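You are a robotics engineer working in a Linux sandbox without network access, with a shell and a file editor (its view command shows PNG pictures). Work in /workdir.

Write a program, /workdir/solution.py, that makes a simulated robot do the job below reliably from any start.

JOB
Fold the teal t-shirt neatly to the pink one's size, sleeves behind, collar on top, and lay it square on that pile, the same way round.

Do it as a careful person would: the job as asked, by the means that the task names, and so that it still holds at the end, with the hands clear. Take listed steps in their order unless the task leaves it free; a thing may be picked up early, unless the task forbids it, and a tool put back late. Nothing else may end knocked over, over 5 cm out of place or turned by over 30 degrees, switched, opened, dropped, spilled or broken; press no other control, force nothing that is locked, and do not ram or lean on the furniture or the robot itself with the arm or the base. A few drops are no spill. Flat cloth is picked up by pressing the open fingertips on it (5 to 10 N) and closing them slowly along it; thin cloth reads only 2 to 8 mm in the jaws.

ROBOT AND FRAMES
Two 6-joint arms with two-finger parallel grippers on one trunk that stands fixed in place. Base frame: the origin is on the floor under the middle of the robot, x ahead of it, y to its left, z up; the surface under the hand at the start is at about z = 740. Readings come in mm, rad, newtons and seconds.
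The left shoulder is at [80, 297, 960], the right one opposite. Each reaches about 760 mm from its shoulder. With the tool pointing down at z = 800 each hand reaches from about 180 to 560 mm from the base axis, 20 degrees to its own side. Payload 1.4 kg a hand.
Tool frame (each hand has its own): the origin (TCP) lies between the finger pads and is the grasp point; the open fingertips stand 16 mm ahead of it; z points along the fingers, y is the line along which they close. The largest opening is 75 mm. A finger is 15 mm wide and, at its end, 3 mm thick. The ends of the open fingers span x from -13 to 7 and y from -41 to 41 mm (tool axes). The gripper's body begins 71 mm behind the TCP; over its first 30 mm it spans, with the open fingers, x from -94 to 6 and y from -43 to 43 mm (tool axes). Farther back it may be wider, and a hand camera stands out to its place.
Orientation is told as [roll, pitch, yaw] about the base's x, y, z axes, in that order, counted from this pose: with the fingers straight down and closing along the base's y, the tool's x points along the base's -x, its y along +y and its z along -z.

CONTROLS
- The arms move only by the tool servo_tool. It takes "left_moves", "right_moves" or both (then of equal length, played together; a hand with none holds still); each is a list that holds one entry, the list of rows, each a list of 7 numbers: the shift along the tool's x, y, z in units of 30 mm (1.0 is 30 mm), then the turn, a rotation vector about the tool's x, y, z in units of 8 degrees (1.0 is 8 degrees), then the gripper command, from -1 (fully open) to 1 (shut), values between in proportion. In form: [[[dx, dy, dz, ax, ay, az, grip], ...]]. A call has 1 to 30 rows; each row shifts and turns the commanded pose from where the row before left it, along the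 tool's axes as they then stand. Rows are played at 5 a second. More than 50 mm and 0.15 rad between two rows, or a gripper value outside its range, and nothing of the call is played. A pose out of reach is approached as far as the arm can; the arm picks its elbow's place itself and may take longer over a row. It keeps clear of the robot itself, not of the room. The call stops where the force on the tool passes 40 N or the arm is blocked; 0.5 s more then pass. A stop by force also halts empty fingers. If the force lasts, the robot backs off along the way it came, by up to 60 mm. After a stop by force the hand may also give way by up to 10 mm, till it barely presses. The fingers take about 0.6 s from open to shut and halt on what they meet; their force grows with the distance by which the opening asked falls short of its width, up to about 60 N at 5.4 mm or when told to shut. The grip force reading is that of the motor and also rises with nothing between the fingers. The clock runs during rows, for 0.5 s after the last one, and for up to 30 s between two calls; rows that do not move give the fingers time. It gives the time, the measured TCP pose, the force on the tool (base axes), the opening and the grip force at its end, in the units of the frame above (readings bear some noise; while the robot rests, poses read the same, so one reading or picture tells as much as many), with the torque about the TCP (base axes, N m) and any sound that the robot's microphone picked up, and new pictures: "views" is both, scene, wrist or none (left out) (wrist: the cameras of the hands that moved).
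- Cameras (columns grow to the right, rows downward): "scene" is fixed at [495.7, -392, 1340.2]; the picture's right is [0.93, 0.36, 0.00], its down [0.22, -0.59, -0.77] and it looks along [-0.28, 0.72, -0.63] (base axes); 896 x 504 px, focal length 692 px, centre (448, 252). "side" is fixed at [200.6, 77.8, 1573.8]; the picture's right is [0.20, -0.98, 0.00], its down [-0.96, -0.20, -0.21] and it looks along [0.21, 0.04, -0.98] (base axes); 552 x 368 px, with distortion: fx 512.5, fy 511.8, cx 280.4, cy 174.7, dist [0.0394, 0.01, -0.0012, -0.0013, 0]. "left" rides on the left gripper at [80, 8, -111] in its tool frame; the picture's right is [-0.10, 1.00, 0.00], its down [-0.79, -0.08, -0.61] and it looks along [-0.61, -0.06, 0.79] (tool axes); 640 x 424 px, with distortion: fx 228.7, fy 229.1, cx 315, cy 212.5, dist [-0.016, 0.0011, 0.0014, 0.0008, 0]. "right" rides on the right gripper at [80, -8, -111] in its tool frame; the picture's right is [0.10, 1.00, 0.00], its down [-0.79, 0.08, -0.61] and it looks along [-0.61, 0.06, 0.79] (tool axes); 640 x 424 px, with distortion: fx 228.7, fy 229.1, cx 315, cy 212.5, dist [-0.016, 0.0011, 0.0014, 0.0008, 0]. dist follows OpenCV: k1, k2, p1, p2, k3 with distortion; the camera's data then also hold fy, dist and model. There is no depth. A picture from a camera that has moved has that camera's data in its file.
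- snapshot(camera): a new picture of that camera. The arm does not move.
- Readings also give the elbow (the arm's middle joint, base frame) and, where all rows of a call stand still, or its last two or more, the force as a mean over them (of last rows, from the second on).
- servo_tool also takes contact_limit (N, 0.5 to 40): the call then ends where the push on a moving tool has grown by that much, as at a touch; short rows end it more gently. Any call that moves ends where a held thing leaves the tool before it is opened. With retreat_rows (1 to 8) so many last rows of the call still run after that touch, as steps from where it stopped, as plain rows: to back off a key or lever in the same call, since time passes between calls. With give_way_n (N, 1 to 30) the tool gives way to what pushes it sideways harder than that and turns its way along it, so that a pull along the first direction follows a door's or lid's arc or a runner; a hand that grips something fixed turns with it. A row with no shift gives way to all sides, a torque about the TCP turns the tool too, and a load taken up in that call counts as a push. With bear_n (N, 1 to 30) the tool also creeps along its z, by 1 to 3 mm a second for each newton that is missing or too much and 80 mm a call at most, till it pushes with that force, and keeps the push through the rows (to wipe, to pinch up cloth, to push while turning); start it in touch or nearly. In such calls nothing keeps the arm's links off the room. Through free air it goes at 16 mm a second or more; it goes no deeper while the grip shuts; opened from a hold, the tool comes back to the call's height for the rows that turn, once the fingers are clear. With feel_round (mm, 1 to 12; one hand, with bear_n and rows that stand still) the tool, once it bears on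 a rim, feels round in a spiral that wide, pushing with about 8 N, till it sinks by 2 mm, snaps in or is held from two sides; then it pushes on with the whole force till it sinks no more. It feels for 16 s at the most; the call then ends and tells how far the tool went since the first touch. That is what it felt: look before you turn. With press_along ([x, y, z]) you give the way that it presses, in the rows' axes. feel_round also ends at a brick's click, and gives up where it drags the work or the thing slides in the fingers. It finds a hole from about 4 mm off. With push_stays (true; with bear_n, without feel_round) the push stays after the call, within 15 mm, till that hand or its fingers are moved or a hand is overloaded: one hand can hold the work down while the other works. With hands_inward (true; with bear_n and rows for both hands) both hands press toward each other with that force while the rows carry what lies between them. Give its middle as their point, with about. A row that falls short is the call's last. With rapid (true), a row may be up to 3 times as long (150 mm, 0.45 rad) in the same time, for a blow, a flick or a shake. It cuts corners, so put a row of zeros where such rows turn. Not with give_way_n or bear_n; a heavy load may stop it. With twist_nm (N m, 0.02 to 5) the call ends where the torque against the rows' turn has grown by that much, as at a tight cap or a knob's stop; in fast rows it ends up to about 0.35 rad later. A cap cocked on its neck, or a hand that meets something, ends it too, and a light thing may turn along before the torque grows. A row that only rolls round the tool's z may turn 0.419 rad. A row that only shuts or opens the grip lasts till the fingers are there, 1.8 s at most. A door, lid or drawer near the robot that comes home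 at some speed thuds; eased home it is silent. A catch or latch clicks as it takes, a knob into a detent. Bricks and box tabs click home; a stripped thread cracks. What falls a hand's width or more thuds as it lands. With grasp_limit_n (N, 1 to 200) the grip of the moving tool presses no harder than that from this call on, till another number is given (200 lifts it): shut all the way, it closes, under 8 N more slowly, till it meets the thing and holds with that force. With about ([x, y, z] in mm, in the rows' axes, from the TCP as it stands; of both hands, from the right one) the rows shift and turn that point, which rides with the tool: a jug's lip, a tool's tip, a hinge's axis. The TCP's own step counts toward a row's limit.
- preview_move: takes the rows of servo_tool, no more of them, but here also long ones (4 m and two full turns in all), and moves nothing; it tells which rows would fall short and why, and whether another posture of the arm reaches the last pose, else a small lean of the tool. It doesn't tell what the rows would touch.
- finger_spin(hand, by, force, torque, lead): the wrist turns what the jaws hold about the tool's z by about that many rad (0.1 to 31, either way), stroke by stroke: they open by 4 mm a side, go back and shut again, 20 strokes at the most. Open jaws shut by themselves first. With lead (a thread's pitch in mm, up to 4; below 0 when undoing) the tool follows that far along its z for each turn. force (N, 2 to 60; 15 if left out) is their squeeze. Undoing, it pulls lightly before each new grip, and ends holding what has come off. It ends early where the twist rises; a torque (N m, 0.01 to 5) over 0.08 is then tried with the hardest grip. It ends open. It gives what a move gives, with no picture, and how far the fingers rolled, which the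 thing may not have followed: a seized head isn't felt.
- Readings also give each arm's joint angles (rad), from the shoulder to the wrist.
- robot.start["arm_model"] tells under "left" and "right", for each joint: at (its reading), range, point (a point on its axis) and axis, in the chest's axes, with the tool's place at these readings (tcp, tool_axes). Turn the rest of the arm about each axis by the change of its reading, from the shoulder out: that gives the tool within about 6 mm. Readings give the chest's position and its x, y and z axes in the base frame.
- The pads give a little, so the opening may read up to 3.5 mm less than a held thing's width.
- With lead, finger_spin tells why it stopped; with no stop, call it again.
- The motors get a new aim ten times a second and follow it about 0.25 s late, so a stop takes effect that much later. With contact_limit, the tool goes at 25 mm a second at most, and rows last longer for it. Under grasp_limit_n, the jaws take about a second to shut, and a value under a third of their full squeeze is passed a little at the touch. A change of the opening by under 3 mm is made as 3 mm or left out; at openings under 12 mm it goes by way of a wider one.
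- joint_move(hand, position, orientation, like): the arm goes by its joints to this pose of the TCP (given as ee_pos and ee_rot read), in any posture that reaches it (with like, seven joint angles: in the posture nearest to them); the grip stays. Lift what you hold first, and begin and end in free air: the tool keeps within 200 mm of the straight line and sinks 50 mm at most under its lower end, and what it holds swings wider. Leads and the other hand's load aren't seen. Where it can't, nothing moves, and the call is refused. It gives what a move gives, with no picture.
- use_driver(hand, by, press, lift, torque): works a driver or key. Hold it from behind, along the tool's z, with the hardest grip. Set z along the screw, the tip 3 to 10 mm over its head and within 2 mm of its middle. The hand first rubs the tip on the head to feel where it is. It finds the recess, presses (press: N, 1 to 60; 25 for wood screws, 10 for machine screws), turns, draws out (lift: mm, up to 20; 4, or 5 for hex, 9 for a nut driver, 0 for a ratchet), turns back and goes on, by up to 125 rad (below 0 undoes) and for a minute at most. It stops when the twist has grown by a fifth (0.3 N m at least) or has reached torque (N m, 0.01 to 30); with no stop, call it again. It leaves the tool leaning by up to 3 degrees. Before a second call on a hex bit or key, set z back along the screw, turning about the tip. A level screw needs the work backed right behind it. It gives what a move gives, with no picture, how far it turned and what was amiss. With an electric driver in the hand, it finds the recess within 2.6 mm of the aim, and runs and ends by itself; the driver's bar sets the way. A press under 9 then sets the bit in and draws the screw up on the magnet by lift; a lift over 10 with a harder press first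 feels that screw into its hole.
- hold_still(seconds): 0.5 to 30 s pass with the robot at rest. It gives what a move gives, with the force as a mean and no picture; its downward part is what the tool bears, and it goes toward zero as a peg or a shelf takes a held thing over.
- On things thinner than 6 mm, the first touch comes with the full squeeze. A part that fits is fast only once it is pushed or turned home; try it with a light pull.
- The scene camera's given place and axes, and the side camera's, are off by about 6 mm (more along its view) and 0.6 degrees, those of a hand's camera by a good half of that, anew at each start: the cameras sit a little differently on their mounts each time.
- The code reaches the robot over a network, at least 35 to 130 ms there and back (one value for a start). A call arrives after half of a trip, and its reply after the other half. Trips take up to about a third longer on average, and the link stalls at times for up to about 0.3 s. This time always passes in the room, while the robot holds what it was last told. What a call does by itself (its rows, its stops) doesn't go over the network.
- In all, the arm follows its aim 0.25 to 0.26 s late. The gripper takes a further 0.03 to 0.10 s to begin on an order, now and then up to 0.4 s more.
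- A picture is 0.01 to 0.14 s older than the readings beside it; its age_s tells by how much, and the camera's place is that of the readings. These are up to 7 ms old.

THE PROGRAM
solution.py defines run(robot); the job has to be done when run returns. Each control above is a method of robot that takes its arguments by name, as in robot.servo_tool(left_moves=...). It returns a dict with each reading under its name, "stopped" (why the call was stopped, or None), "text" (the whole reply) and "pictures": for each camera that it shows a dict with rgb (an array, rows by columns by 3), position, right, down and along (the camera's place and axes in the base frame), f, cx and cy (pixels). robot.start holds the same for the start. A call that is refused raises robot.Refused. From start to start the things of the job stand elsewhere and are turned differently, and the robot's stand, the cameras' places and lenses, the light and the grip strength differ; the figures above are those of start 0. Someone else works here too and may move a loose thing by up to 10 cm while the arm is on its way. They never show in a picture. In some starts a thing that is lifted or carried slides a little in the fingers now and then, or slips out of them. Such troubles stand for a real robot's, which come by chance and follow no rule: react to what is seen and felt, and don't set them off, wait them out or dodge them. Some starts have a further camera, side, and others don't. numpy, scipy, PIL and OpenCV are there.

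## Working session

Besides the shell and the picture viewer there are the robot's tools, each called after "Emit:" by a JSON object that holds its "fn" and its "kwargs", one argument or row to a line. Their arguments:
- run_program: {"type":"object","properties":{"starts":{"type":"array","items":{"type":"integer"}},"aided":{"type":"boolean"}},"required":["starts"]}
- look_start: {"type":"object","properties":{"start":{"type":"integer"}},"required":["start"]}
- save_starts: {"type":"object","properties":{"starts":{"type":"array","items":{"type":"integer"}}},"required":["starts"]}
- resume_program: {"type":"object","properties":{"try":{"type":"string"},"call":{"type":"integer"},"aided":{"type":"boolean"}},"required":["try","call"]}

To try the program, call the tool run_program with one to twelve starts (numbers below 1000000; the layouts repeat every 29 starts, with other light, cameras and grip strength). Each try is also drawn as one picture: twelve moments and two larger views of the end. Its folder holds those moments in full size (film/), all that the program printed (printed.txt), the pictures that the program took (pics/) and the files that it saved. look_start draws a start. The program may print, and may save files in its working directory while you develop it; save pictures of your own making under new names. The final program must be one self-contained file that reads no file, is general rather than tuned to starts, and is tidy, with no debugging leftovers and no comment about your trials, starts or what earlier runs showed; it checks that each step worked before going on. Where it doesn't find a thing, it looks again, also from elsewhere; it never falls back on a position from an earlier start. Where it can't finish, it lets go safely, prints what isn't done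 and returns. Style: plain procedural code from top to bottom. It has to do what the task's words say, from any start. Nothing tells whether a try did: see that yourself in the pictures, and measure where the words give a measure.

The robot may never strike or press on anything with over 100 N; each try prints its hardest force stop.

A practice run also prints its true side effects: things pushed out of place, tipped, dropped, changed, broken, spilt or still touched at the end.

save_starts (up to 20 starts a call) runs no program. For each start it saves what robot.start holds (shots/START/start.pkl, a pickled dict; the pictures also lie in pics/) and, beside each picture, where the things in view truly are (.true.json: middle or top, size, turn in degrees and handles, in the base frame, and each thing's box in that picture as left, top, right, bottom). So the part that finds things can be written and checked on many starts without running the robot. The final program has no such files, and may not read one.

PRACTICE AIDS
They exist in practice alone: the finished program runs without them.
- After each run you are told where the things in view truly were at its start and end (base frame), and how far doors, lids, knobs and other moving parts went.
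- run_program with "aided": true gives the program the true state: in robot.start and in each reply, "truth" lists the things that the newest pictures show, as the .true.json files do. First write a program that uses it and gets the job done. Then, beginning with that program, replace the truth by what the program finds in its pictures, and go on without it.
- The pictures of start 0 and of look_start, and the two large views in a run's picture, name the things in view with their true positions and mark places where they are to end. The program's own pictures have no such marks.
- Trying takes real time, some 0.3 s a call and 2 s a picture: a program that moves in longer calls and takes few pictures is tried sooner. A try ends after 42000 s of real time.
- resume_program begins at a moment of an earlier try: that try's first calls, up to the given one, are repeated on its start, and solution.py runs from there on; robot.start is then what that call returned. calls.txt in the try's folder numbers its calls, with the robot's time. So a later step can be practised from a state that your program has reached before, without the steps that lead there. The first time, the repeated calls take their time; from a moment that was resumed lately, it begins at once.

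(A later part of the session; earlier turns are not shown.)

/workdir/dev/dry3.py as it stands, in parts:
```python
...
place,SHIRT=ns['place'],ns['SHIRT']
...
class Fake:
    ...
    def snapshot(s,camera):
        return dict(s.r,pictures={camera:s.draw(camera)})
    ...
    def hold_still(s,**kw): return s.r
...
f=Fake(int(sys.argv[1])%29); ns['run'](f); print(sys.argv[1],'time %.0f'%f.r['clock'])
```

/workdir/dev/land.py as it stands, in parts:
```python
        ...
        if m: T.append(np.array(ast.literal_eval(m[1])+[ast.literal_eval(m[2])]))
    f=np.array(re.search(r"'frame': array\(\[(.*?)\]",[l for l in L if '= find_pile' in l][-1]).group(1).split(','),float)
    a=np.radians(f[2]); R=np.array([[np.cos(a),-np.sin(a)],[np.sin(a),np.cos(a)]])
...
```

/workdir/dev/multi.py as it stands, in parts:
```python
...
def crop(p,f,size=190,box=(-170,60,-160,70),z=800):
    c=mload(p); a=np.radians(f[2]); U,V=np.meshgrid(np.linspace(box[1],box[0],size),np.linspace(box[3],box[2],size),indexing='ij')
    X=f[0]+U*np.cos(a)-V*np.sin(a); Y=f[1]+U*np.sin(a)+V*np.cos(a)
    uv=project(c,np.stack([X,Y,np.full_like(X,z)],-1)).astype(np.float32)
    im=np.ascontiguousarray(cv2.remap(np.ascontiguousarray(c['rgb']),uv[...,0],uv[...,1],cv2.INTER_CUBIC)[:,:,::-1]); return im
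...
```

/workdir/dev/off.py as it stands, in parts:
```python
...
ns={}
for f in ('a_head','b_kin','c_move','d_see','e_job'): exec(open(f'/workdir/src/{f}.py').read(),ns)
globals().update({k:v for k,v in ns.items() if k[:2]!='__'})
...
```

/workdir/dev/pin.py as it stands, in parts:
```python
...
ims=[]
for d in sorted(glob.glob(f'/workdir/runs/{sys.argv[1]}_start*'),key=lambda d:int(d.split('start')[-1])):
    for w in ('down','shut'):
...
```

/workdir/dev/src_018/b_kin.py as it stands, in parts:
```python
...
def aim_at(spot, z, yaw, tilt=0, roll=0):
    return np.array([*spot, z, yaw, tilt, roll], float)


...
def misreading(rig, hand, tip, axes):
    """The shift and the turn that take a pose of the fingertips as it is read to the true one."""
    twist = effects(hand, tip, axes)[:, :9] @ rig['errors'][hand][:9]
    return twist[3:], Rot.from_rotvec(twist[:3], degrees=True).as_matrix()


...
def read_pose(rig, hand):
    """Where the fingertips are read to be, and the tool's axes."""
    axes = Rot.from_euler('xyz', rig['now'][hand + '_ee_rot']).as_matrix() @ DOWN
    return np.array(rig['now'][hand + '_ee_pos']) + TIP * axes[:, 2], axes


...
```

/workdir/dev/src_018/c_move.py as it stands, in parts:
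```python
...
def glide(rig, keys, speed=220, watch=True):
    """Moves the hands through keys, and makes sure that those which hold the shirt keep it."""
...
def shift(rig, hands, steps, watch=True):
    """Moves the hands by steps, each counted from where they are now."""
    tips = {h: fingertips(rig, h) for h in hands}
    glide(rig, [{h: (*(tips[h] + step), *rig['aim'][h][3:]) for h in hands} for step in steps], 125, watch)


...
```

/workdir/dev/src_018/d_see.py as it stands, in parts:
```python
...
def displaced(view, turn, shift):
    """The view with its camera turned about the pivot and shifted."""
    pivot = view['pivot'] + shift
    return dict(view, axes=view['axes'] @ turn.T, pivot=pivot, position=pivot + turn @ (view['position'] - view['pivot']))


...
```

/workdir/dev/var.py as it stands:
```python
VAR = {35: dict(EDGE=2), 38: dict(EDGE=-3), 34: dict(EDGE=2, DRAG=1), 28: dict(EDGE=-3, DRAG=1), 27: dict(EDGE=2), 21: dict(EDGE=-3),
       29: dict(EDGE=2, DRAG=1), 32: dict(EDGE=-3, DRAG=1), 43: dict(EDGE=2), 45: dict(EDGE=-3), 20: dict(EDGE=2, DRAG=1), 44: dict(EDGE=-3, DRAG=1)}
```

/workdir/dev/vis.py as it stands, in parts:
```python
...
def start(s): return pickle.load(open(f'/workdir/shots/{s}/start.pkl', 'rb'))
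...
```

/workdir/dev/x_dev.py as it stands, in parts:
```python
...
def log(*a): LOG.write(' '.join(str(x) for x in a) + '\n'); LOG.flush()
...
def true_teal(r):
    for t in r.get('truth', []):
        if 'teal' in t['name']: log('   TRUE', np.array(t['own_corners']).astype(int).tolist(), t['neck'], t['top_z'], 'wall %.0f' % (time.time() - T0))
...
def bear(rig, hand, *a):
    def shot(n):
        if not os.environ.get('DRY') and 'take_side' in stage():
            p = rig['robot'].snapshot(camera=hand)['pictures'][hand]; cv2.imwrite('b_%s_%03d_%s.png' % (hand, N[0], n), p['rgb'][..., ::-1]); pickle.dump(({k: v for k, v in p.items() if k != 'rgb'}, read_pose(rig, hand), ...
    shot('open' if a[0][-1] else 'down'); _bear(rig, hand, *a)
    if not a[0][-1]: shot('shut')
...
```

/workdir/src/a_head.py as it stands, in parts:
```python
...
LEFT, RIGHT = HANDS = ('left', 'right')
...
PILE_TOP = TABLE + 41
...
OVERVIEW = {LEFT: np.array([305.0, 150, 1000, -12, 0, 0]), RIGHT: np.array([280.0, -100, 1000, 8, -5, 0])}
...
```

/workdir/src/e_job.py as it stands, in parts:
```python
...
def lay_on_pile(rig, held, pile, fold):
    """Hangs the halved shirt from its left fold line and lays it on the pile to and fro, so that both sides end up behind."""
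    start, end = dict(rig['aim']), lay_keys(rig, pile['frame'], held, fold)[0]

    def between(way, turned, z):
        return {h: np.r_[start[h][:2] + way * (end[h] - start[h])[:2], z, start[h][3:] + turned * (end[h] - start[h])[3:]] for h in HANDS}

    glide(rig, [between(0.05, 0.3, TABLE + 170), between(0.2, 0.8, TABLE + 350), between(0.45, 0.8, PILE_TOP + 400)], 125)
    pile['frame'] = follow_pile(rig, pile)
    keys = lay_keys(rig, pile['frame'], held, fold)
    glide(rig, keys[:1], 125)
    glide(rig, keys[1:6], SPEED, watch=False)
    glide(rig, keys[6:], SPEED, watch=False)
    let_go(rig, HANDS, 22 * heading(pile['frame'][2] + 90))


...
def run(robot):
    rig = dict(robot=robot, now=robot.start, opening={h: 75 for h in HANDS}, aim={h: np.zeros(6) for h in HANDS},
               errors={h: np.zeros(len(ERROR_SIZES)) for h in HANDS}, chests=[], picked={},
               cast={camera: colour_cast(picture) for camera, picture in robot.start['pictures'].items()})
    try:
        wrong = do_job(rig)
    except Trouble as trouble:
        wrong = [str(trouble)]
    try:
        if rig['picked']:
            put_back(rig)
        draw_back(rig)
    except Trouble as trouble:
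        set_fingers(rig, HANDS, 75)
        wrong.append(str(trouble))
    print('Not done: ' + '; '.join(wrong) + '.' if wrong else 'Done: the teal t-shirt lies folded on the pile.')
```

View /tmp/a.png

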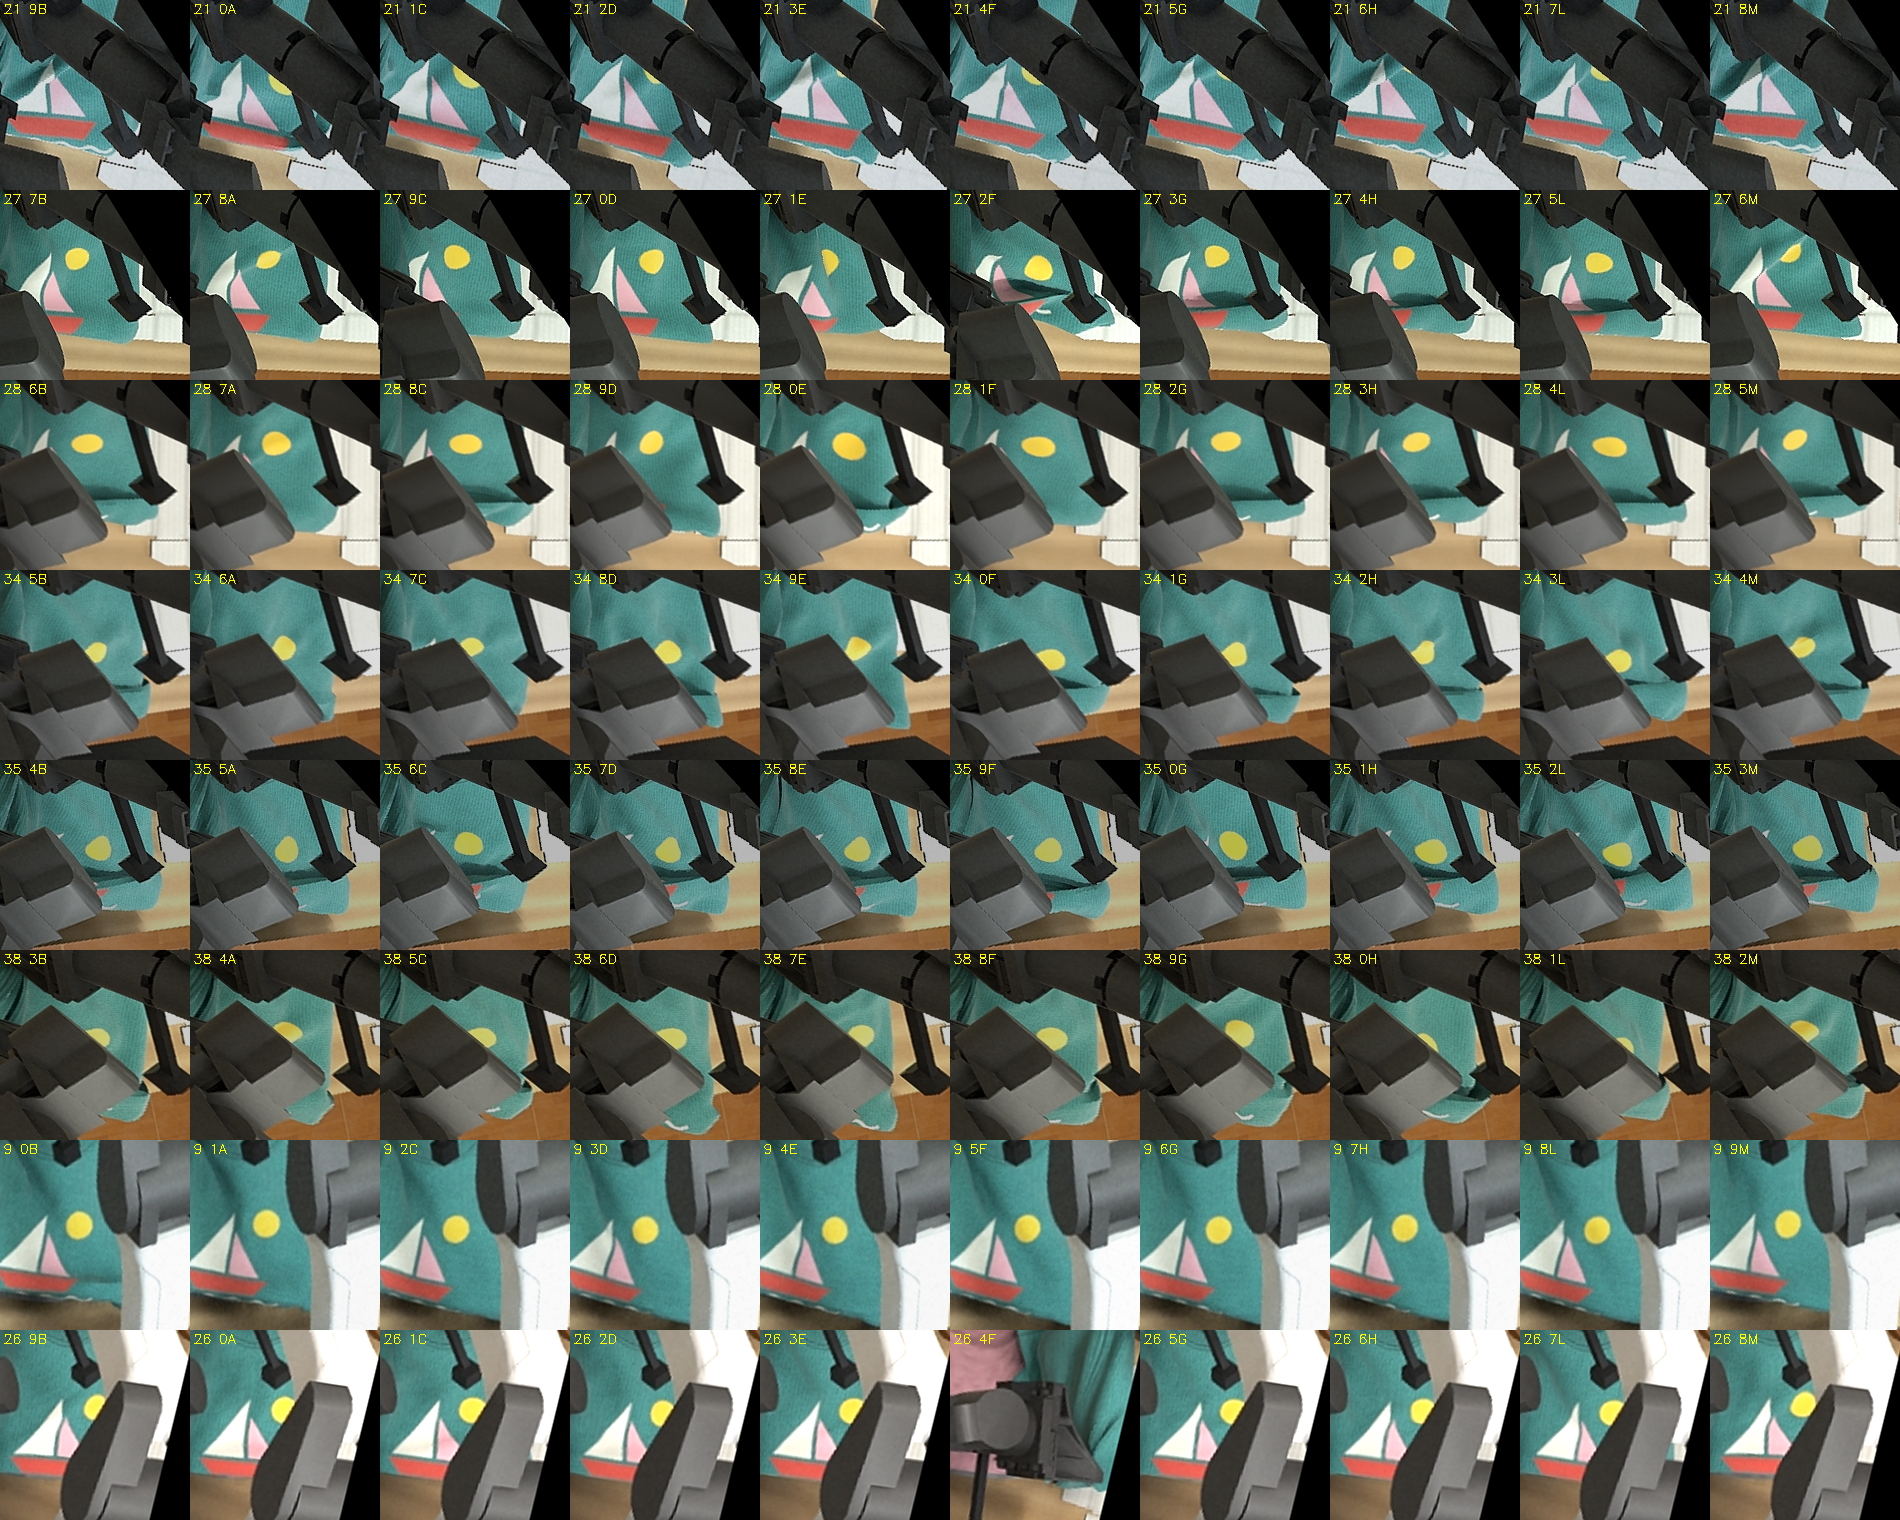

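```bash
cd /workdir; for s in 27 34 38 43 44; do echo == $s; grep -E "calibrate \[|find_pile \{" -A1 runs/020_start$s/log.txt | cut -c1-330 | grep "=" ; grep wall runs/020_start$s/log.txt | tail -1 | awk '{print $NF}'; tail -16 runs/020_start$s/calls.txt | tr '\n' ';'; echo; tail -32 runs/020_start$s/log.txt | grep -v TRUE | grep -E "let_go|faults" | cut -c1-100 | head -12; done; ls runs | grep -v "^0.._start[0-9]*$"; stat -c '%y %n' runs/020_start*/log.txt runs/020_start*/view_001_scene.pkl | sort | cut -c12-19,36-
```

```text
== 27
  = calibrate [278.9 169.3  -0. ] {'left': array([ -0.1,  -0.3,  -0.2,  -4.7,  -1.7,   0.9, -30.8,  -2.8,  -2.2,  -0.4,   3.7, -11.8]), 'right': array([ 0.2, -0.5,  1.2,  1.1,  1.6, -1.2,  1.3,  6.4, -3. , -1.1,  0.1, -7.7])}
 31 spot_pile/overview         t=54.0 r [ 278.9 -102.3  997.1] [ 6. -1.  7.] F [-2. -2. -3.] w 22.3 0.2 
  = find_pile {'frame': array([ 454.6, -308.1,    2.3]), 'length': np.float64(235.82862177604392), 'width': np.float64(214.30926996440587)} 
 35 take_middle                t=59.5 l [531.5 323.7 874.4] [  1.  -2. -79.] F [ 6. -0.  1.] w 21.9 0.1 
2798
83 137.5 s servo_tool;84 141.3 s servo_tool;85 142.9 s servo_tool;86 144.6 s servo_tool;87 147.3 s servo_tool;88 149.8 s servo_tool;89 152.9 s servo_tool;90 153.0 s snapshot;91 154.3 s servo_tool;92 154.4 s snapshot;93 158.3 s servo_tool;94 158.4 s snapshot;95 158.6 s snapshot;96 158.7 s snapshot;97 161.8 s servo_tool;98 164.9 s servo_tool;
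 79 lay_on_pile/let_go/set_fingers t=142.9 l [ 344.8 -221.7  797.2] [-44.   5. -13.] F [-0.  1.  0.]
 79 lay_on_pile/let_go/set_fingers t=142.9 r [ 541.8 -216.1  801. ] [ 10. -14.  24.] F [0. 0. 0.] w 
 80 lay_on_pile/let_go/shift   t=144.6 l [ 342.5 -199.1  862. ] [-41.   9. -12.] F [ 1. -1.  0.] w 2
 80 lay_on_pile/let_go/shift   t=144.6 r [ 544.6 -195.9  868.8] [ 11. -14.  24.] F [-11.  -0.  -2.] 
 81 faults/draw_back           t=147.3 l [309.4 148.5 999.9] [ -4.  -5. -11.] F [ 3. -2.  1.] w 22.0
 82 faults/draw_back           t=149.8 r [279.8 -98.6 999.5] [ 6. -1.  7.] F [2. 2. 1.] w 21.9 0.1 
 83 faults                     t=152.9 r [ 449.  -264.3 1034.9] [-14.  -5.  82.] F [-5.  1. -3.] w 2
 85 faults                     t=154.3 r [ 457.3 -330.9 1036.1] [-15.  -1.  89.] F [3. 1. 0.] w 21.9
 87 faults                     t=158.3 r [ 228.3 -540.9  999.2] [-1. -3.  7.] F [-2.  2. -1.] w 21.9
 87 faults                     t=158.3 l [ 448.6 -111.6  904. ] [  7. -27. -82.] F [ 4. -4.  2.] w 2
== 34
  = calibrate [183.6  92.4  -0.2] {'left': array([-0.3,  0. ,  0.5,  0.7, -0.9, -5.3,  2. ,  0.9,  0.7, -0.4, -3.4,  1. ]), 'right': array([-0. , -0.6,  1.4, -1.7,  1.2,  2.9, -8.3, -1.5, -2. , -1.3, -0.9, -9. ])}
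 31 spot_pile/overview         t=52.3 r [ 282.6 -102.3 1001.3] [ 6. -2. 11.] F [-3. -3. -2.] w 22.3 0.0 
  = find_pile {'frame': array([ 330.9, -329.5,   -9.1]), 'length': np.float64(236.49460190710286), 'width': np.float64(212.73430503214757)} 
 35 take_middle                t=57.0 l [440.1 248.1 871.9] [  1.  -1. -85.] F [-6.  1. -1.] w 22.3 0.1 
2995
83 135.3 s servo_tool;84 139.3 s servo_tool;85 140.5 s servo_tool;86 142.1 s servo_tool;87 144.7 s servo_tool;88 146.7 s servo_tool;89 149.6 s servo_tool;90 149.6 s snapshot;91 150.9 s servo_tool;92 151.0 s snapshot;93 154.9 s servo_tool;94 154.9 s snapshot;95 155.0 s snapshot;96 155.1 s snapshot;97 158.3 s servo_tool;98 161.4 s servo_tool;
 79 lay_on_pile/let_go/set_fingers t=140.5 l [ 243.5 -227.6  801.6] [-41.   2. -28.] F [-1.  2.  1.]
 79 lay_on_pile/let_go/set_fingers t=140.5 r [ 429.1 -254.7  798.1] [ 11. -12.  17.] F [-1.  0.  1.]
 80 lay_on_pile/let_go/shift   t=142.1 l [ 245.8 -201.8  859.8] [-39.   4. -27.] F [ 0.  0. -1.] w 2
 80 lay_on_pile/let_go/shift   t=142.1 r [ 434.2 -231.5  862.4] [ 11. -12.  17.] F [-0. -1. -0.] w 2
 81 faults/draw_back           t=144.7 l [ 304.8  150.  1001.3] [ -1.  -1. -17.] F [ 0. -0. -2.] w 2
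 82 faults/draw_back           t=146.7 r [ 281.9  -99.4 1003.4] [ 6. -3. 11.] F [-2. -2. -1.] w 22.1
 83 faults                     t=149.6 r [ 337.8 -285.3 1040. ] [-11.  -3.  82.] F [1. 1. 0.] w 22.1
 85 faults                     t=150.9 r [ 325.7 -353.6 1039.5] [-12.  -1.  82.] F [2. 1. 0.] w 22.1
 87 faults                     t=154.9 r [ 227.8 -539.2 1000.8] [-2. -2.  4.] F [-0.  1.  0.] w 22.1
 87 faults                     t=154.9 l [ 360.3 -138.3  898.5] [  7. -21. -98.] F [-3.  3. -2.] w 2
== 38
  = calibrate [220.  112.3   4.5] {'left': array([ 1.1,  0.6, -0.3,  1.5,  0.6, -0.5, -6.4, -5.3, -2.2, -4.7,  4. , -4.5]), 'right': array([ 0.9, -0.7,  1.2, -0.3,  2.1,  2.2, -0.9, -1.2, -2.5, -4.4, -3. ,  1.4])}
 31 spot_pile/overview         t=51.5 r [ 279.4 -103.4  999.6] [ 6. -0. 10.] F [-1.  0. -1.] w 21.6 0.0 
  = find_pile {'frame': array([ 384.2, -299.6,  -11.1]), 'length': np.float64(237.90790195664403), 'width': np.float64(212.5791108632727)} 
 35 take_middle                t=56.0 l [461.2 288.5 871.7] [  2.  -0. -76.] F [-3.  0. -1.] w 21.6 0.1 
2974
83 137.0 s servo_tool;84 141.0 s servo_tool;85 142.8 s servo_tool;86 144.3 s servo_tool;87 146.7 s servo_tool;88 148.9 s servo_tool;89 151.5 s servo_tool;90 151.6 s snapshot;91 152.8 s servo_tool;92 152.9 s snapshot;93 156.7 s servo_tool;94 156.7 s snapshot;95 156.8 s snapshot;96 156.9 s snapshot;97 160.1 s servo_tool;98 163.3 s servo_tool;
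 79 lay_on_pile/let_go/set_fingers t=142.8 l [ 299.1 -199.5  801. ] [-41.   1. -28.] F [ 1. -0.  0.]
 79 lay_on_pile/let_go/set_fingers t=142.8 r [ 498.8 -236.2  800.9] [ 10. -14.  13.] F [-1. -2.  0.]
 80 lay_on_pile/let_go/shift   t=144.3 l [ 295.8 -171.7  869.2] [-37.   8. -27.] F [ 2. -3.  0.] w 2
 80 lay_on_pile/let_go/shift   t=144.3 r [ 504.5 -216.2  863.6] [ 11. -12.  13.] F [-0.  1. -1.] w 2
 81 faults/draw_back           t=146.7 l [304.8 149.  998.5] [  0.  -1. -14.] F [ 1. -1. -1.] w 21.6
 82 faults/draw_back           t=148.9 r [ 281.   -94.6 1001.6] [ 6. -0.  9.] F [3. 1. 2.] w 21.6 0.
 83 faults                     t=151.5 r [ 390.9 -256.5 1038.8] [-10.  -8.  71.] F [-1.  1.  0.] w 2
 85 faults                     t=152.8 r [ 381.5 -324.4 1039.9] [-10.  -4.  79.] F [4. 2. 3.] w 21.6
 87 faults                     t=156.7 r [ 226.2 -540.8 1000.8] [-2. -4.  2.] F [-2.  3. -3.] w 21.6
 87 faults                     t=156.7 l [ 421.5 -109.5  900.3] [ 10. -22. -97.] F [-4.  5. -1.] w 2
== 43
  = calibrate [208.7 156.6  -1.6] {'left': array([ 0.4,  0. ,  0.5,  1.8, -1.2,  0.6,  3.2, -7.1, -1.7,  2.9,  4.9, -6. ]), 'right': array([-0.3, -0.2,  1. ,  1.9,  0.5,  0.8,  8.1,  0.4, -2.3,  1.2, -0.1, -7.3])}
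 31 spot_pile/overview         t=53.1 r [ 280.9 -100.9  998.5] [ 4. -2.  9.] F [-4. -3. -3.] w 21.9 0.0 
  = find_pile {'frame': array([ 370.3, -312.1,   11.1]), 'length': np.float64(237.44836707202876), 'width': np.float64(214.15685052242665)} 
 35 take_middle                t=57.8 l [468.6 306.7 871.8] [  2.  -2. -81.] F [-3. -1.  0.] w 21.6 0.0 
2745
83 131.3 s servo_tool;84 135.1 s servo_tool;85 136.3 s servo_tool;86 138.1 s servo_tool;87 140.9 s servo_tool;88 142.9 s servo_tool;89 146.2 s servo_tool;90 146.3 s snapshot;91 147.6 s servo_tool;92 147.6 s snapshot;93 151.6 s servo_tool;94 151.7 s snapshot;95 151.8 s snapshot;96 151.9 s snapshot;97 154.7 s servo_tool;98 157.8 s servo_tool;
 79 lay_on_pile/let_go/set_fingers t=136.3 l [ 247.5 -246.8  803.2] [-42.   6.  -4.] F [ 1. -1.  1.]
 79 lay_on_pile/let_go/set_fingers t=136.3 r [ 438.9 -209.3  796.9] [  9. -14.  35.] F [-1. -0.  1.]
 80 lay_on_pile/let_go/shift   t=138.1 l [ 240.1 -223.2  863.4] [-40.   8.  -3.] F [ 1. -3. -1.] w 2
 80 lay_on_pile/let_go/shift   t=138.1 r [ 438.4 -188.2  860.4] [  9. -15.  35.] F [-4. -1. -1.] w 2
 81 faults/draw_back           t=140.9 l [ 305.2  148.2 1000.3] [ -2.  -2. -12.] F [-2. -0. -2.] w 2
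 82 faults/draw_back           t=142.9 r [ 278.6  -99.  1000.8] [ 4. -1. 10.] F [ 0. -0. -1.] w 21.9
 83 faults                     t=146.2 r [ 362.9 -267.8 1037.6] [-10.  -1.  92.] F [-0.  1. -2.] w 2
 85 faults                     t=147.6 r [ 372.6 -338.2 1037.2] [ -9.   2. 100.] F [-2.  1. -2.] w 2
 87 faults                     t=151.6 r [ 231.6 -537.1 1000.6] [-2. -2.  2.] F [-0.  2. -1.] w 21.9
 87 faults                     t=151.6 l [ 337.4 -122.7  902.7] [  1. -18. -79.] F [-3.  5. -1.] w 2
== 44
  = calibrate [187.8 183.3  -0.3] {'left': array([ 0.4,  0.4,  0.2,  0.8,  0.6,  4.7, 15.7, -5.2, -1.4, -1.9,  0.1, -6.2]), 'right': array([-0.5, -0.4, -0.1, -2.6,  0.2, -4.5, -5.7,  4.5, -2. ,  5.5, -3.2, -7.3])}
 31 spot_pile/overview         t=52.5 r [ 277.6 -104.5 1002.1] [ 4. -0.  4.] F [-2. -2. -2.] w 22.4 0.1 
  = find_pile {'frame': array([ 364.9, -294. ,   -5.8]), 'length': np.float64(238.1526281902017), 'width': np.float64(214.92487134327862)} 
 35 take_middle                t=57.0 l [443.2 335.5 872.1] [  1.   0. -76.] F [-3.  0. -0.] w 21.9 0.0 
2839
83 132.5 s servo_tool;84 136.6 s servo_tool;85 137.8 s servo_tool;86 139.3 s servo_tool;87 141.7 s servo_tool;88 143.7 s servo_tool;89 146.5 s servo_tool;90 146.5 s snapshot;91 148.0 s servo_tool;92 148.1 s snapshot;93 151.7 s servo_tool;94 151.8 s snapshot;95 151.9 s snapshot;96 151.9 s snapshot;97 155.1 s servo_tool;98 158.0 s servo_tool;
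 79 lay_on_pile/let_go/set_fingers t=137.8 l [ 267.5 -193.4  802.3] [-39.   7. -17.] F [-1.  0.  0.]
 79 lay_on_pile/let_go/set_fingers t=137.8 r [ 462.6 -211.8  801.6] [12. -8. 13.] F [-2.  0.  0.] w 
 80 lay_on_pile/let_go/shift   t=139.3 l [ 268.  -167.5  863.3] [-37.  10. -16.] F [-0. -0. -1.] w 2
 80 lay_on_pile/let_go/shift   t=139.3 r [ 464.4 -189.7  863.7] [12. -8. 13.] F [-1. -0. -1.] w 21.6
 81 faults/draw_back           t=141.7 l [ 301.4  147.  1000.8] [-0. -2. -7.] F [-0. -0. -1.] w 21.8
 82 faults/draw_back           t=143.7 r [ 281.5  -99.4 1002.2] [ 4. -1.  4.] F [3. 1. 0.] w 21.6 0.
 83 faults                     t=146.5 r [ 368.2 -248.6 1041.5] [-8. -4. 71.] F [-0.  1.  0.] w 21.6
 85 faults                     t=148.0 r [ 362.6 -319.4 1043.9] [-10.  -1.  78.] F [-2. -0. -1.] w 2
 87 faults                     t=151.7 r [ 228.1 -538.9 1001.2] [-1. -1. -4.] F [-2.  1. -1.] w 21.6
 87 faults                     t=151.7 l [ 387.5 -101.3  903. ] [  1. -15. -91.] F [-6.  7. -3.] w 2
16:44:59 runs/020_start44/view_001_scene.pkl
16:45:00 runs/020_start35/view_001_scene.pkl
16:45:01 runs/020_start28/view_001_scene.pkl
16:45:01 runs/020_start34/view_001_scene.pkl
16:45:01 runs/020_start27/view_001_scene.pkl
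16:45:01 runs/020_start21/view_001_scene.pkl
16:45:23 runs/020_start43/view_001_scene.pkl
16:45:23 runs/020_start32/view_001_scene.pkl
16:45:23 runs/020_start45/view_001_scene.pkl
16:45:24 runs/020_start20/view_001_scene.pkl
16:45:24 runs/020_start29/view_001_scene.pkl
16:45:24 runs/020_start38/view_001_scene.pkl
17:27:41 runs/020_start21/log.txt
17:31:18 runs/020_start43/log.txt
17:31:51 runs/020_start27/log.txt
17:32:31 runs/020_start44/log.txt
17:34:10 runs/020_start32/log.txt
17:34:11 runs/020_start29/log.txt
17:35:07 runs/020_start34/log.txt
17:35:09 runs/020_start38/log.txt
17:35:18 runs/020_start35/log.txt
17:35:20 runs/020_start28/log.txt
17:36:07 runs/020_start45/log.txt
17:36:15 runs/020_start20/log.txt
```

```bash
cd /workdir; cat > dev/mkstate.py <<'E'
"""python3 dev/mkstate.py BATCH -> dev/x_state.py: what the program knew in each try (for resumed practice runs)"""
import sys, re, glob, json, numpy as np, cv2
ns={}; exec(''.join(open(f'/workdir/src/{f}.py').read() for f in ('a_head','b_kin','c_move','d_see')),ns)
S={}
for d in glob.glob(f'/workdir/runs/{sys.argv[1]}_start*'):
    t=open(d+'/log.txt').read(); arr=lambda s:[float(x) for x in s.split(',')]
    l=[l for l in t.split('\n') if '= calibrate' in l][-1]; e=re.findall(r"array\(\[(.*?)\]",l)
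    l=[l for l in t.split('\n') if '= find_pile' in l][-1]; f=arr(re.search(r"array\(\[(.*?)\]",l).group(1)); size=[float(x) for x in re.findall(r"float64\((.*?)\)",l)]
    l=[l for l in t.split('\n') if '= follow_pile' in l]
    if l: f=[float(x) for x in l[-1].split('[')[1].split(']')[0].split()]
    cast={p.split('_')[-1][:-4]:ns['colour_cast'](dict(rgb=cv2.imread(p)[...,::-1].copy())).round(3).tolist() for p in glob.glob(d+'/pics/000_*.png')}
    S[int(d.split('start')[-1])]=dict(errors=dict(left=arr(e[0]),right=arr(e[1])),frame=f,size=size,cast=cast)
open('/workdir/dev/x_state.py','w').write('STATE = '+repr(S)+'\n')
E
python3 dev/mkstate.py 020
cat > dev/x_fix.py <<'E'
# ---- resumed practice of the corner's repair (dev only)
def start_number(): return int(os.environ.get('DRY') or __import__('re').findall(r'start(\d+)', os.getcwd())[-1])
K = [0]
def shoot(rig, name, cams=(RIGHT,)):
    for cam in cams:
        if cam not in rig['cast']: continue
        r = rig['robot'].snapshot(camera=cam); p = dict(r['pictures'][cam]); K[0] += 1
        if cam in HANDS:
            tip, axes = read_pose(rig, cam); sh, turn = misreading(rig, cam, tip, axes)
            v = displaced(dict(position=np.array(p['position']) + axes @ rig['errors'][cam][9:], pivot=tip, axes=np.array([p['right'], p['down'], p['along']])), turn, sh)
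            p.update(position=v['position'], right=v['axes'][0], down=v['axes'][1], along=v['axes'][2]); true_teal(r)
        cv2.imwrite('m_%02d_%s_%s.png' % (K[0], name, cam), p['rgb'][..., ::-1]); pickle.dump({k: v for k, v in p.items() if k != 'rgb'}, open('m_%02d_%s_%s.pkl' % (K[0], name, cam), 'wb'))
def at(f, u, v, z, yaw, tilt=0, roll=0): return {RIGHT: aim_at(place(f, (u, v)), PILE_TOP + z, f[2] + yaw, tilt, roll)}
def top(rig, f, name):
    glide(rig, [at(f, -10, 0, 200, 80)]); shoot(rig, name, (RIGHT, 'scene'))
def run(robot):
    st = STATE[start_number()]
    rig = dict(robot=robot, now=robot.hold_still(seconds=0.5), opening={h: 22 for h in HANDS}, aim={LEFT: OVERVIEW[LEFT], RIGHT: aim_at((0, 0), 0, st['frame'][2] + 88)},
               errors={h: np.array(st['errors'][h]) for h in HANDS}, chests=[], picked={}, cast={c: np.array(v) for c, v in st['cast'].items()})
    experiment(rig, np.array(st['frame']))
E
cat > dev/x_exp.py <<'E'
def experiment(rig, f):
    for u, v in ((-50, 20), (-10, 20), (-10, -20)):
        glide(rig, [at(f, u, v, 110, 80)]); shoot(rig, 'near')
    top(rig, f, 'before')
    rig['opening'][RIGHT] = 36
    glide(rig, [at(f, -15, -80, 110, 0), at(f, -15, -80, 60, 0)])
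    glide(rig, [at(f, -20, -80, 36, 0)], 80); shoot(rig, 'down', (RIGHT, 'scene'))
    glide(rig, [at(f, -85, -82, 34, 0)], 60); shoot(rig, 'mid', (RIGHT, 'scene'))
    glide(rig, [at(f, -135, -85, 26, 0)], 60); shoot(rig, 'out', (RIGHT, 'scene'))
    glide(rig, [at(f, -140, -85, 110, 0)])
    top(rig, f, 'swept')
    glide(rig, [at(f, -100, -80, 100, 0), at(f, -100, -80, 55, 0)])
    glide(rig, [at(f, -100, -80, 12, 0)], 60)
    bear(rig, RIGHT, [36] * 5, 0.4); shoot(rig, 'press', (RIGHT, 'scene'))
    shift(rig, [RIGHT], [(0, 0, 90)])
    top(rig, f, 'pressed')
E
cat > dev/mkf.sh <<'E'
cd /workdir; cat src/a_head.py src/b_kin.py src/c_move.py src/d_see.py src/e_job.py dev/x_dev.py dev/var.py dev/x_state.py dev/x_fix.py dev/x_exp.py > solution.py
E
bash dev/mkf.sh; cd /tmp/dry/a; python3 /workdir/dev/dry3.py 38 v; python3 /workdir/dev/dry3.py 34 v | grep -v "^34 .* rows.*} $"
```

```text
38                              rows 17 gap 60@5 margin {'r': 0.23} body {'r': 96} wall 325 lean {'r': 2} 
38                              rows 2 gap 291@0 margin {'r': 0.42} body {'r': 99} wall 325 lean {'r': 2} 
38                              rows 2 gap 314@0 margin {'r': 0.42} body {'r': 99} wall 325 lean {'r': 2} 
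38 top                          rows 4 gap 316@3 margin {'r': 0.07} body {'r': 99} wall 325 lean {'r': 2} 
38                              rows 13 gap 321@0 margin {'r': 0.09} body {'r': 99} wall 325 lean {'r': 2} 
38                              rows 3 gap 419@0 margin {'r': 0.62} body {'r': 99} wall 325 lean {'r': 2} 
38                              rows 7 gap 419@0 margin {'r': 0.7} body {'r': 78} wall 325 lean {'r': 2} 
38                              rows 6 gap 421@0 margin {'r': 0.58} body {'r': 31} wall 325 lean {'r': 2} 
38                              rows 3 gap 425@0 margin {'r': 0.45} body {'r': 29} wall 325 lean {'r': 2} 
38 top                          rows 12 gap 316@11 margin {'r': 0.07} body {'r': 50} wall 325 lean {'r': 2} 
38                              rows 13 gap 320@0 margin {'r': 0.09} body {'r': 65} wall 325 lean {'r': 2} 
38                              rows 5 gap 420@2 margin {'r': 0.69} body {'r': 53} wall 325 lean {'r': 2} 
38 bear                         rows 5 gap 420@3 margin {'r': 0.62} body {'r': 6} wall 325 lean {'r': 2} 
38 shift                        rows 5 gap 420@3 margin {'r': 0.63} body {'r': 13} wall 325 lean {'r': 2} 
38 top                          rows 12 gap 316@11 margin {'r': 0.07} body {'r': 68} wall 325 lean {'r': 2} 
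38 time 31
34                              rows 6 gap 489@5 margin {'r': 0.48} body {'r': -16} wall 337 lean {'r': 1} <<<
34                              rows 3 gap 475@2 margin {'r': 0.41} body {'r': -18} wall 337 lean {'r': 1} <<<
34 bear                         rows 5 gap 497@3 margin {'r': 0.49} body {'r': -2} wall 337 lean {'r': 1} <<<
34 time 31
```

```bash
cd /workdir; sed -i -E 's/(at\(f, [-0-9]+, [-0-9]+, [0-9]+), 0\)/\1, 30)/g' dev/x_exp.py; cat dev/x_exp.py; bash dev/mkf.sh; cd /tmp/dry/a; python3 /workdir/dev/dry3.py 38; python3 /workdir/dev/dry3.py 34
```

```text
def experiment(rig, f):
    for u, v in ((-50, 20), (-10, 20), (-10, -20)):
        glide(rig, [at(f, u, v, 110, 80)]); shoot(rig, 'near')
    top(rig, f, 'before')
    rig['opening'][RIGHT] = 36
    glide(rig, [at(f, -15, -80, 110, 30), at(f, -15, -80, 60, 30)])
    glide(rig, [at(f, -20, -80, 36, 30)], 80); shoot(rig, 'down', (RIGHT, 'scene'))
    glide(rig, [at(f, -85, -82, 34, 30)], 60); shoot(rig, 'mid', (RIGHT, 'scene'))
    glide(rig, [at(f, -135, -85, 26, 30)], 60); shoot(rig, 'out', (RIGHT, 'scene'))
    glide(rig, [at(f, -140, -85, 110, 30)])
    top(rig, f, 'swept')
    glide(rig, [at(f, -100, -80, 100, 30), at(f, -100, -80, 55, 30)])
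    glide(rig, [at(f, -100, -80, 12, 30)], 60)
    bear(rig, RIGHT, [36] * 5, 0.4); shoot(rig, 'press', (RIGHT, 'scene'))
    shift(rig, [RIGHT], [(0, 0, 90)])
    top(rig, f, 'pressed')
38 time 28
34                              rows 6 gap 486@5 margin {'r': 0.43} body {'r': -16} wall 337 lean {'r': 1} <<<
34                              rows 3 gap 476@2 margin {'r': 0.39} body {'r': -17} wall 337 lean {'r': 1} <<<
34 bear                         rows 5 gap 491@3 margin {'r': 0.45} body {'r': -2} wall 337 lean {'r': 1} <<<
34 time 28
```

Emit:
{"fn": "resume_program", "kwargs": {
  "try": "020_start38",
  "call": 92,
  "aided": true
}}

```text
start 38: the program ran to its end; ended at 180 s after 33 calls; force stops 0; side effects: none; picture: runs/021_start38/film.png
truly, at the start (base frame, mm): teal t-shirt middle [485.0, 134.0, 742.0], its own corners (two of the hem, then the upper outer ends) [[212.0, 296.0, 742.0], [240.0, -68.0, 743.0], [632.0, -130.0, 743.0], [591.0, 417.0, 743.0]], the middle of its top edge [708.0, 150.0, 742.0], 100% lying open; folded pink t-shirt middle [391.0, -295.0, 771.0], turned -102.0 degrees; folded grey t-shirt middle [389.0, -296.0, 750.0], turned -105.0 degrees
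truly, at the end (base frame, mm): teal t-shirt middle [394.0, -301.0, 795.0], its own corners (two of the hem, then the upper outer ends) [[514.0, -265.0, 783.0], [485.0, -338.0, 783.0], [395.0, -268.0, 782.0], [422.0, -326.0, 799.0]], the middle of its top edge [505.0, -332.0, 786.0], 27% lying open; folded pink t-shirt middle [391.0, -295.0, 771.0], turned -102.0 degrees; folded grey t-shirt middle [389.0, -296.0, 750.0], turned -105.0 degrees; white card box inner wall middle [363.0, -488.0, 741.0], turned to 0.0 degrees (shut 90.0, open 0.0); white card box wall top middle [363.0, -510.0, 741.0], turned to 0.0 degrees (shut 90.0, open 0.0); white card box front wall middle [363.0, -533.0, 741.0], turned to -0.0 degrees (shut 90.0, open 0.0); white card box left front ear middle [463.0, -532.0, 741.0], turned to 0.0 degrees (shut 90.0, open 0.0); white card box right front ear middle [263.0, -532.0, 741.0], turned to 0.0 degrees (shut 90.0, open 0.0); brown heat tape middle [533.0, -520.0, 748.0], turned -90.0 degrees; white card box middle [363.0, -623.0, 741.0], turned -180.0 degrees; white card box right side middle [262.0, -623.0, 741.0], turned to 0.0 degrees (shut 90.0, open 0.0)
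truly, parts that move: white card box right front ear turns from 90 (shut) to 0 (open) degrees: 0 at the start, 0 to 0 on the way, 0 at the end; white card box inner wall turns from 90 (shut) to 0 (open) degrees: 0 at the start, 0 to 0 on the way, 0 at the end; white card box wall top turns from 90 (shut) to 0 (open) degrees: 0 at the start, 0 to 0 on the way, 0 at the end; white card box front wall turns from 90 (shut) to 0 (open) degrees: -0 at the start, -0 to -0 on the way, -0 at the end; white card box right side turns from 90 (shut) to 0 (open) degrees: 0 at the start, 0 to 0 on the way, 0 at the end; white card box left front ear turns from 90 (shut) to 0 (open) degrees: 0 at the start, 0 to 0 on the way, 0 at the end; white card box left side turns from 90 (shut) to 0 (open) degrees: 0 at the start, 0 to 0 on the way, 0 at the end; white card box right back ear turns from 90 (shut) to 0 (open) degrees: 0 at the start, 0 to 0 on the way, 0 at the end
```

Emit:
{"fn": "resume_program", "kwargs": {
  "try": "020_start34",
  "call": 92,
  "aided": true
}}

```text
start 34: the program ran to its end; ended at 179 s after 33 calls; force stops 0; side effects: none; picture: runs/022_start34/film.png
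truly, at the start (base frame, mm): teal t-shirt middle [447.0, 95.0, 742.0], its own corners (two of the hem, then the upper outer ends) [[187.0, 277.0, 742.0], [187.0, -87.0, 743.0], [574.0, -180.0, 743.0], [574.0, 369.0, 743.0]], the middle of its top edge [671.0, 95.0, 742.0], 100% lying open; folded pink t-shirt middle [339.0, -323.0, 771.0], turned -100.0 degrees; folded grey t-shirt middle [337.0, -326.0, 750.0], turned -103.0 degrees
truly, at the end (base frame, mm): teal t-shirt middle [334.0, -326.0, 795.0], its own corners (two of the hem, then the upper outer ends) [[463.0, -284.0, 783.0], [437.0, -379.0, 783.0], [336.0, -289.0, 782.0], [375.0, -335.0, 782.0]], the middle of its top edge [442.0, -346.0, 789.0], 28% lying open; folded pink t-shirt middle [339.0, -323.0, 771.0], turned -100.0 degrees; folded grey t-shirt middle [337.0, -326.0, 750.0], turned -103.0 degrees; white card box inner wall middle [313.0, -488.0, 741.0], turned to 0.0 degrees (shut 90.0, open 0.0); white card box wall top middle [313.0, -510.0, 741.0], turned to 0.0 degrees (shut 90.0, open 0.0); white card box front wall middle [313.0, -533.0, 741.0], turned to -0.0 degrees (shut 90.0, open 0.0); white card box left front ear middle [413.0, -532.0, 741.0], turned to 0.0 degrees (shut 90.0, open 0.0); white card box right front ear middle [212.0, -532.0, 741.0], turned to 0.0 degrees (shut 90.0, open 0.0); brown heat tape middle [483.0, -520.0, 748.0], turned -90.0 degrees; white card box middle [313.0, -623.0, 741.0], turned 180.0 degrees; white card box right side middle [212.0, -623.0, 741.0], turned to 0.0 degrees (shut 90.0, open 0.0)
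truly, parts that move: white card box inner wall turns from 90 (shut) to 0 (open) degrees: 0 at the start, 0 to 0 on the way, 0 at the end; white card box wall top turns from 90 (shut) to 0 (open) degrees: 0 at the start, 0 to 0 on the way, 0 at the end; white card box right front ear turns from 90 (shut) to 0 (open) degrees: 0 at the start, 0 to 0 on the way, 0 at the end; white card box front wall turns from 90 (shut) to 0 (open) degrees: -0 at the start, -0 to -0 on the way, -0 at the end; white card box left front ear turns from 90 (shut) to 0 (open) degrees: 0 at the start, 0 to 0 on the way, 0 at the end; white card box right side turns from 90 (shut) to 0 (open) degrees: 0 at the start, 0 to 0 on the way, 0 at the end; white card box left side turns from 90 (shut) to 0 (open) degrees: 0 at the start, 0 to 0 on the way, 0 at the end; white card box right back ear turns from 90 (shut) to 0 (open) degrees: 0 at the start, 0 to 0 on the way, 0 at the end
```

```bash
cd /workdir; ls -t runs | head -3; stat -c '%y %n' runs/02[1-9]*/log.txt runs/02[1-9]*/m_01*png
```

```text
022_start34
021_start38
020_start20
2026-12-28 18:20:17.836349534 +0000 runs/021_start38/log.txt
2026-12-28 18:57:18.708249797 +0000 runs/022_start34/log.txt
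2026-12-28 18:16:52.272358766 +0000 runs/021_start38/m_01_near_right.png
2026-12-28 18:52:52.356261759 +0000 runs/022_start34/m_01_near_right.png
```

```bash
cd /workdir; cat > dev/fx.py <<'E'
"""python3 dev/fx.py RUN[,RUN..] NAME[,NAME..] [cam]: rectified views of resumed experiments -> /tmp/a.png"""
import sys; sys.path.insert(0,'/workdir/dev')
from multi import *
exec(open('/workdir/dev/x_state.py').read())
rows=[]; names=sys.argv[2].split(','); size=min(1900//len(names),470)
for r in sys.argv[1].split(','):
    d=glob.glob(f'/workdir/runs/{r}*')[0]; f=np.array(STATE[int(d.split('start')[-1])]['frame'])
    for cam in (sys.argv[3] if len(sys.argv)>3 else 'right').split(','):
        row=[]
        for n in names:
            p=sorted(glob.glob(f'{d}/m_*_{n}_{cam.rstrip("0")}.png'))
            if not p: row.append(np.zeros((size,size,3),np.uint8)); continue
            p=p[0]
            if cam=='right0': im=cv2.resize(cv2.imread(p)[:,108:532],(size,size),interpolation=cv2.INTER_CUBIC)
            else:
                im=crop(p,f,size,(-170,170,-170,170),800); k=size/340; cv2.rectangle(im,(int(63*k),int(49*k)),(int(277*k),int(291*k)),(255,255,255),1)
            cv2.putText(im,d.split('/')[-1]+' '+n,(3,13),0,0.45,(0,255,255),1); row.append(im)
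        rows.append(np.hstack(row))
cv2.imwrite('/tmp/a.png',np.vstack(rows))
E
python3 dev/fx.py 021,022 before,swept,pressed right,scene; cut -c1-130 runs/021_start38/log.txt | grep -v TRUE; grep TRUE runs/02[12]*/log.txt | awk '{print $(NF-2)}' | tr '\n' ' '
```

```text
  1                            t=155.5 r [ 339.6 -272.3  893.3] [ 1. -2. 70.] F [ 3. -0.  1.] w 21.6 0.1 
  2                            t=156.6 r [ 376.3 -276.3  889.2] [ 1. -2. 70.] F [2. 0. 0.] w 21.6 0.0 
  3                            t=157.6 r [ 371.2 -317.6  888.6] [ 1. -2. 70.] F [-0.  1. -0.] w 21.6 0.0 
  4 top                        t=159.1 r [ 372.4 -299.2  983.8] [ 0. -2. 70.] F [-4.  0. -3.] w 21.6 0.1 
  5                            t=161.6 r [ 356.7 -374.5  843.5] [ 2. -1. 21.] F [-0.  1.  3.] w 35.6 0.0 
  6                            t=162.7 r [ 347.1 -374.8  817.1] [ 1. -1. 20.] F [0. 1. 1.] w 35.6 0.1 
  7                            t=164.9 r [ 284.2 -362.9  811.4] [ 2. -1. 20.] F [ 2.  0. -0.] w 35.6 0.1 
  8                            t=166.8 r [ 234.8 -356.1  808.6] [ 2. -1. 20.] F [ 2.  0. -1.] w 35.6 0.1 
  9                            t=168.2 r [ 228.7 -357.   888.1] [ 2. -1. 20.] F [-0.  1. -2.] w 35.6 0.0 
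 10 top                        t=170.3 r [ 374.5 -297.8  983.2] [ 0. -2. 70.] F [-6. -2. -2.] w 35.6 0.1 
 11                            t=172.9 r [ 272.8 -357.6  838.7] [ 1. -1. 21.] F [0. 0. 2.] w 35.6 0.1 
 12                            t=174.4 r [ 269.4 -360.4  792. ] [ 2. -1. 20.] F [0. 0. 2.] w 35.6 0.1 
 13 bear                       t=176.0 r [ 268.6 -361.   779.6] [ 2. -1. 20.] F [-1.  1.  5.] w 35.6 0.1 
 14 shift                      t=177.8 r [ 265.8 -360.2  864.3] [ 2. -0. 20.] F [-1. -0. -3.] w 35.6 0.1 
 15 top                        t=180.0 r [ 374.  -296.6  984.2] [ 0. -2. 70.] F [-3. -1. -1.] w 35.6 0.1 
826.0 826.0 826.0 826.0 825.0 822.0 822.0 822.0 822.0 822.0 836.0 836.0 836.0 836.0 835.0 830.0 823.0 823.0 822.0 822.0 
```

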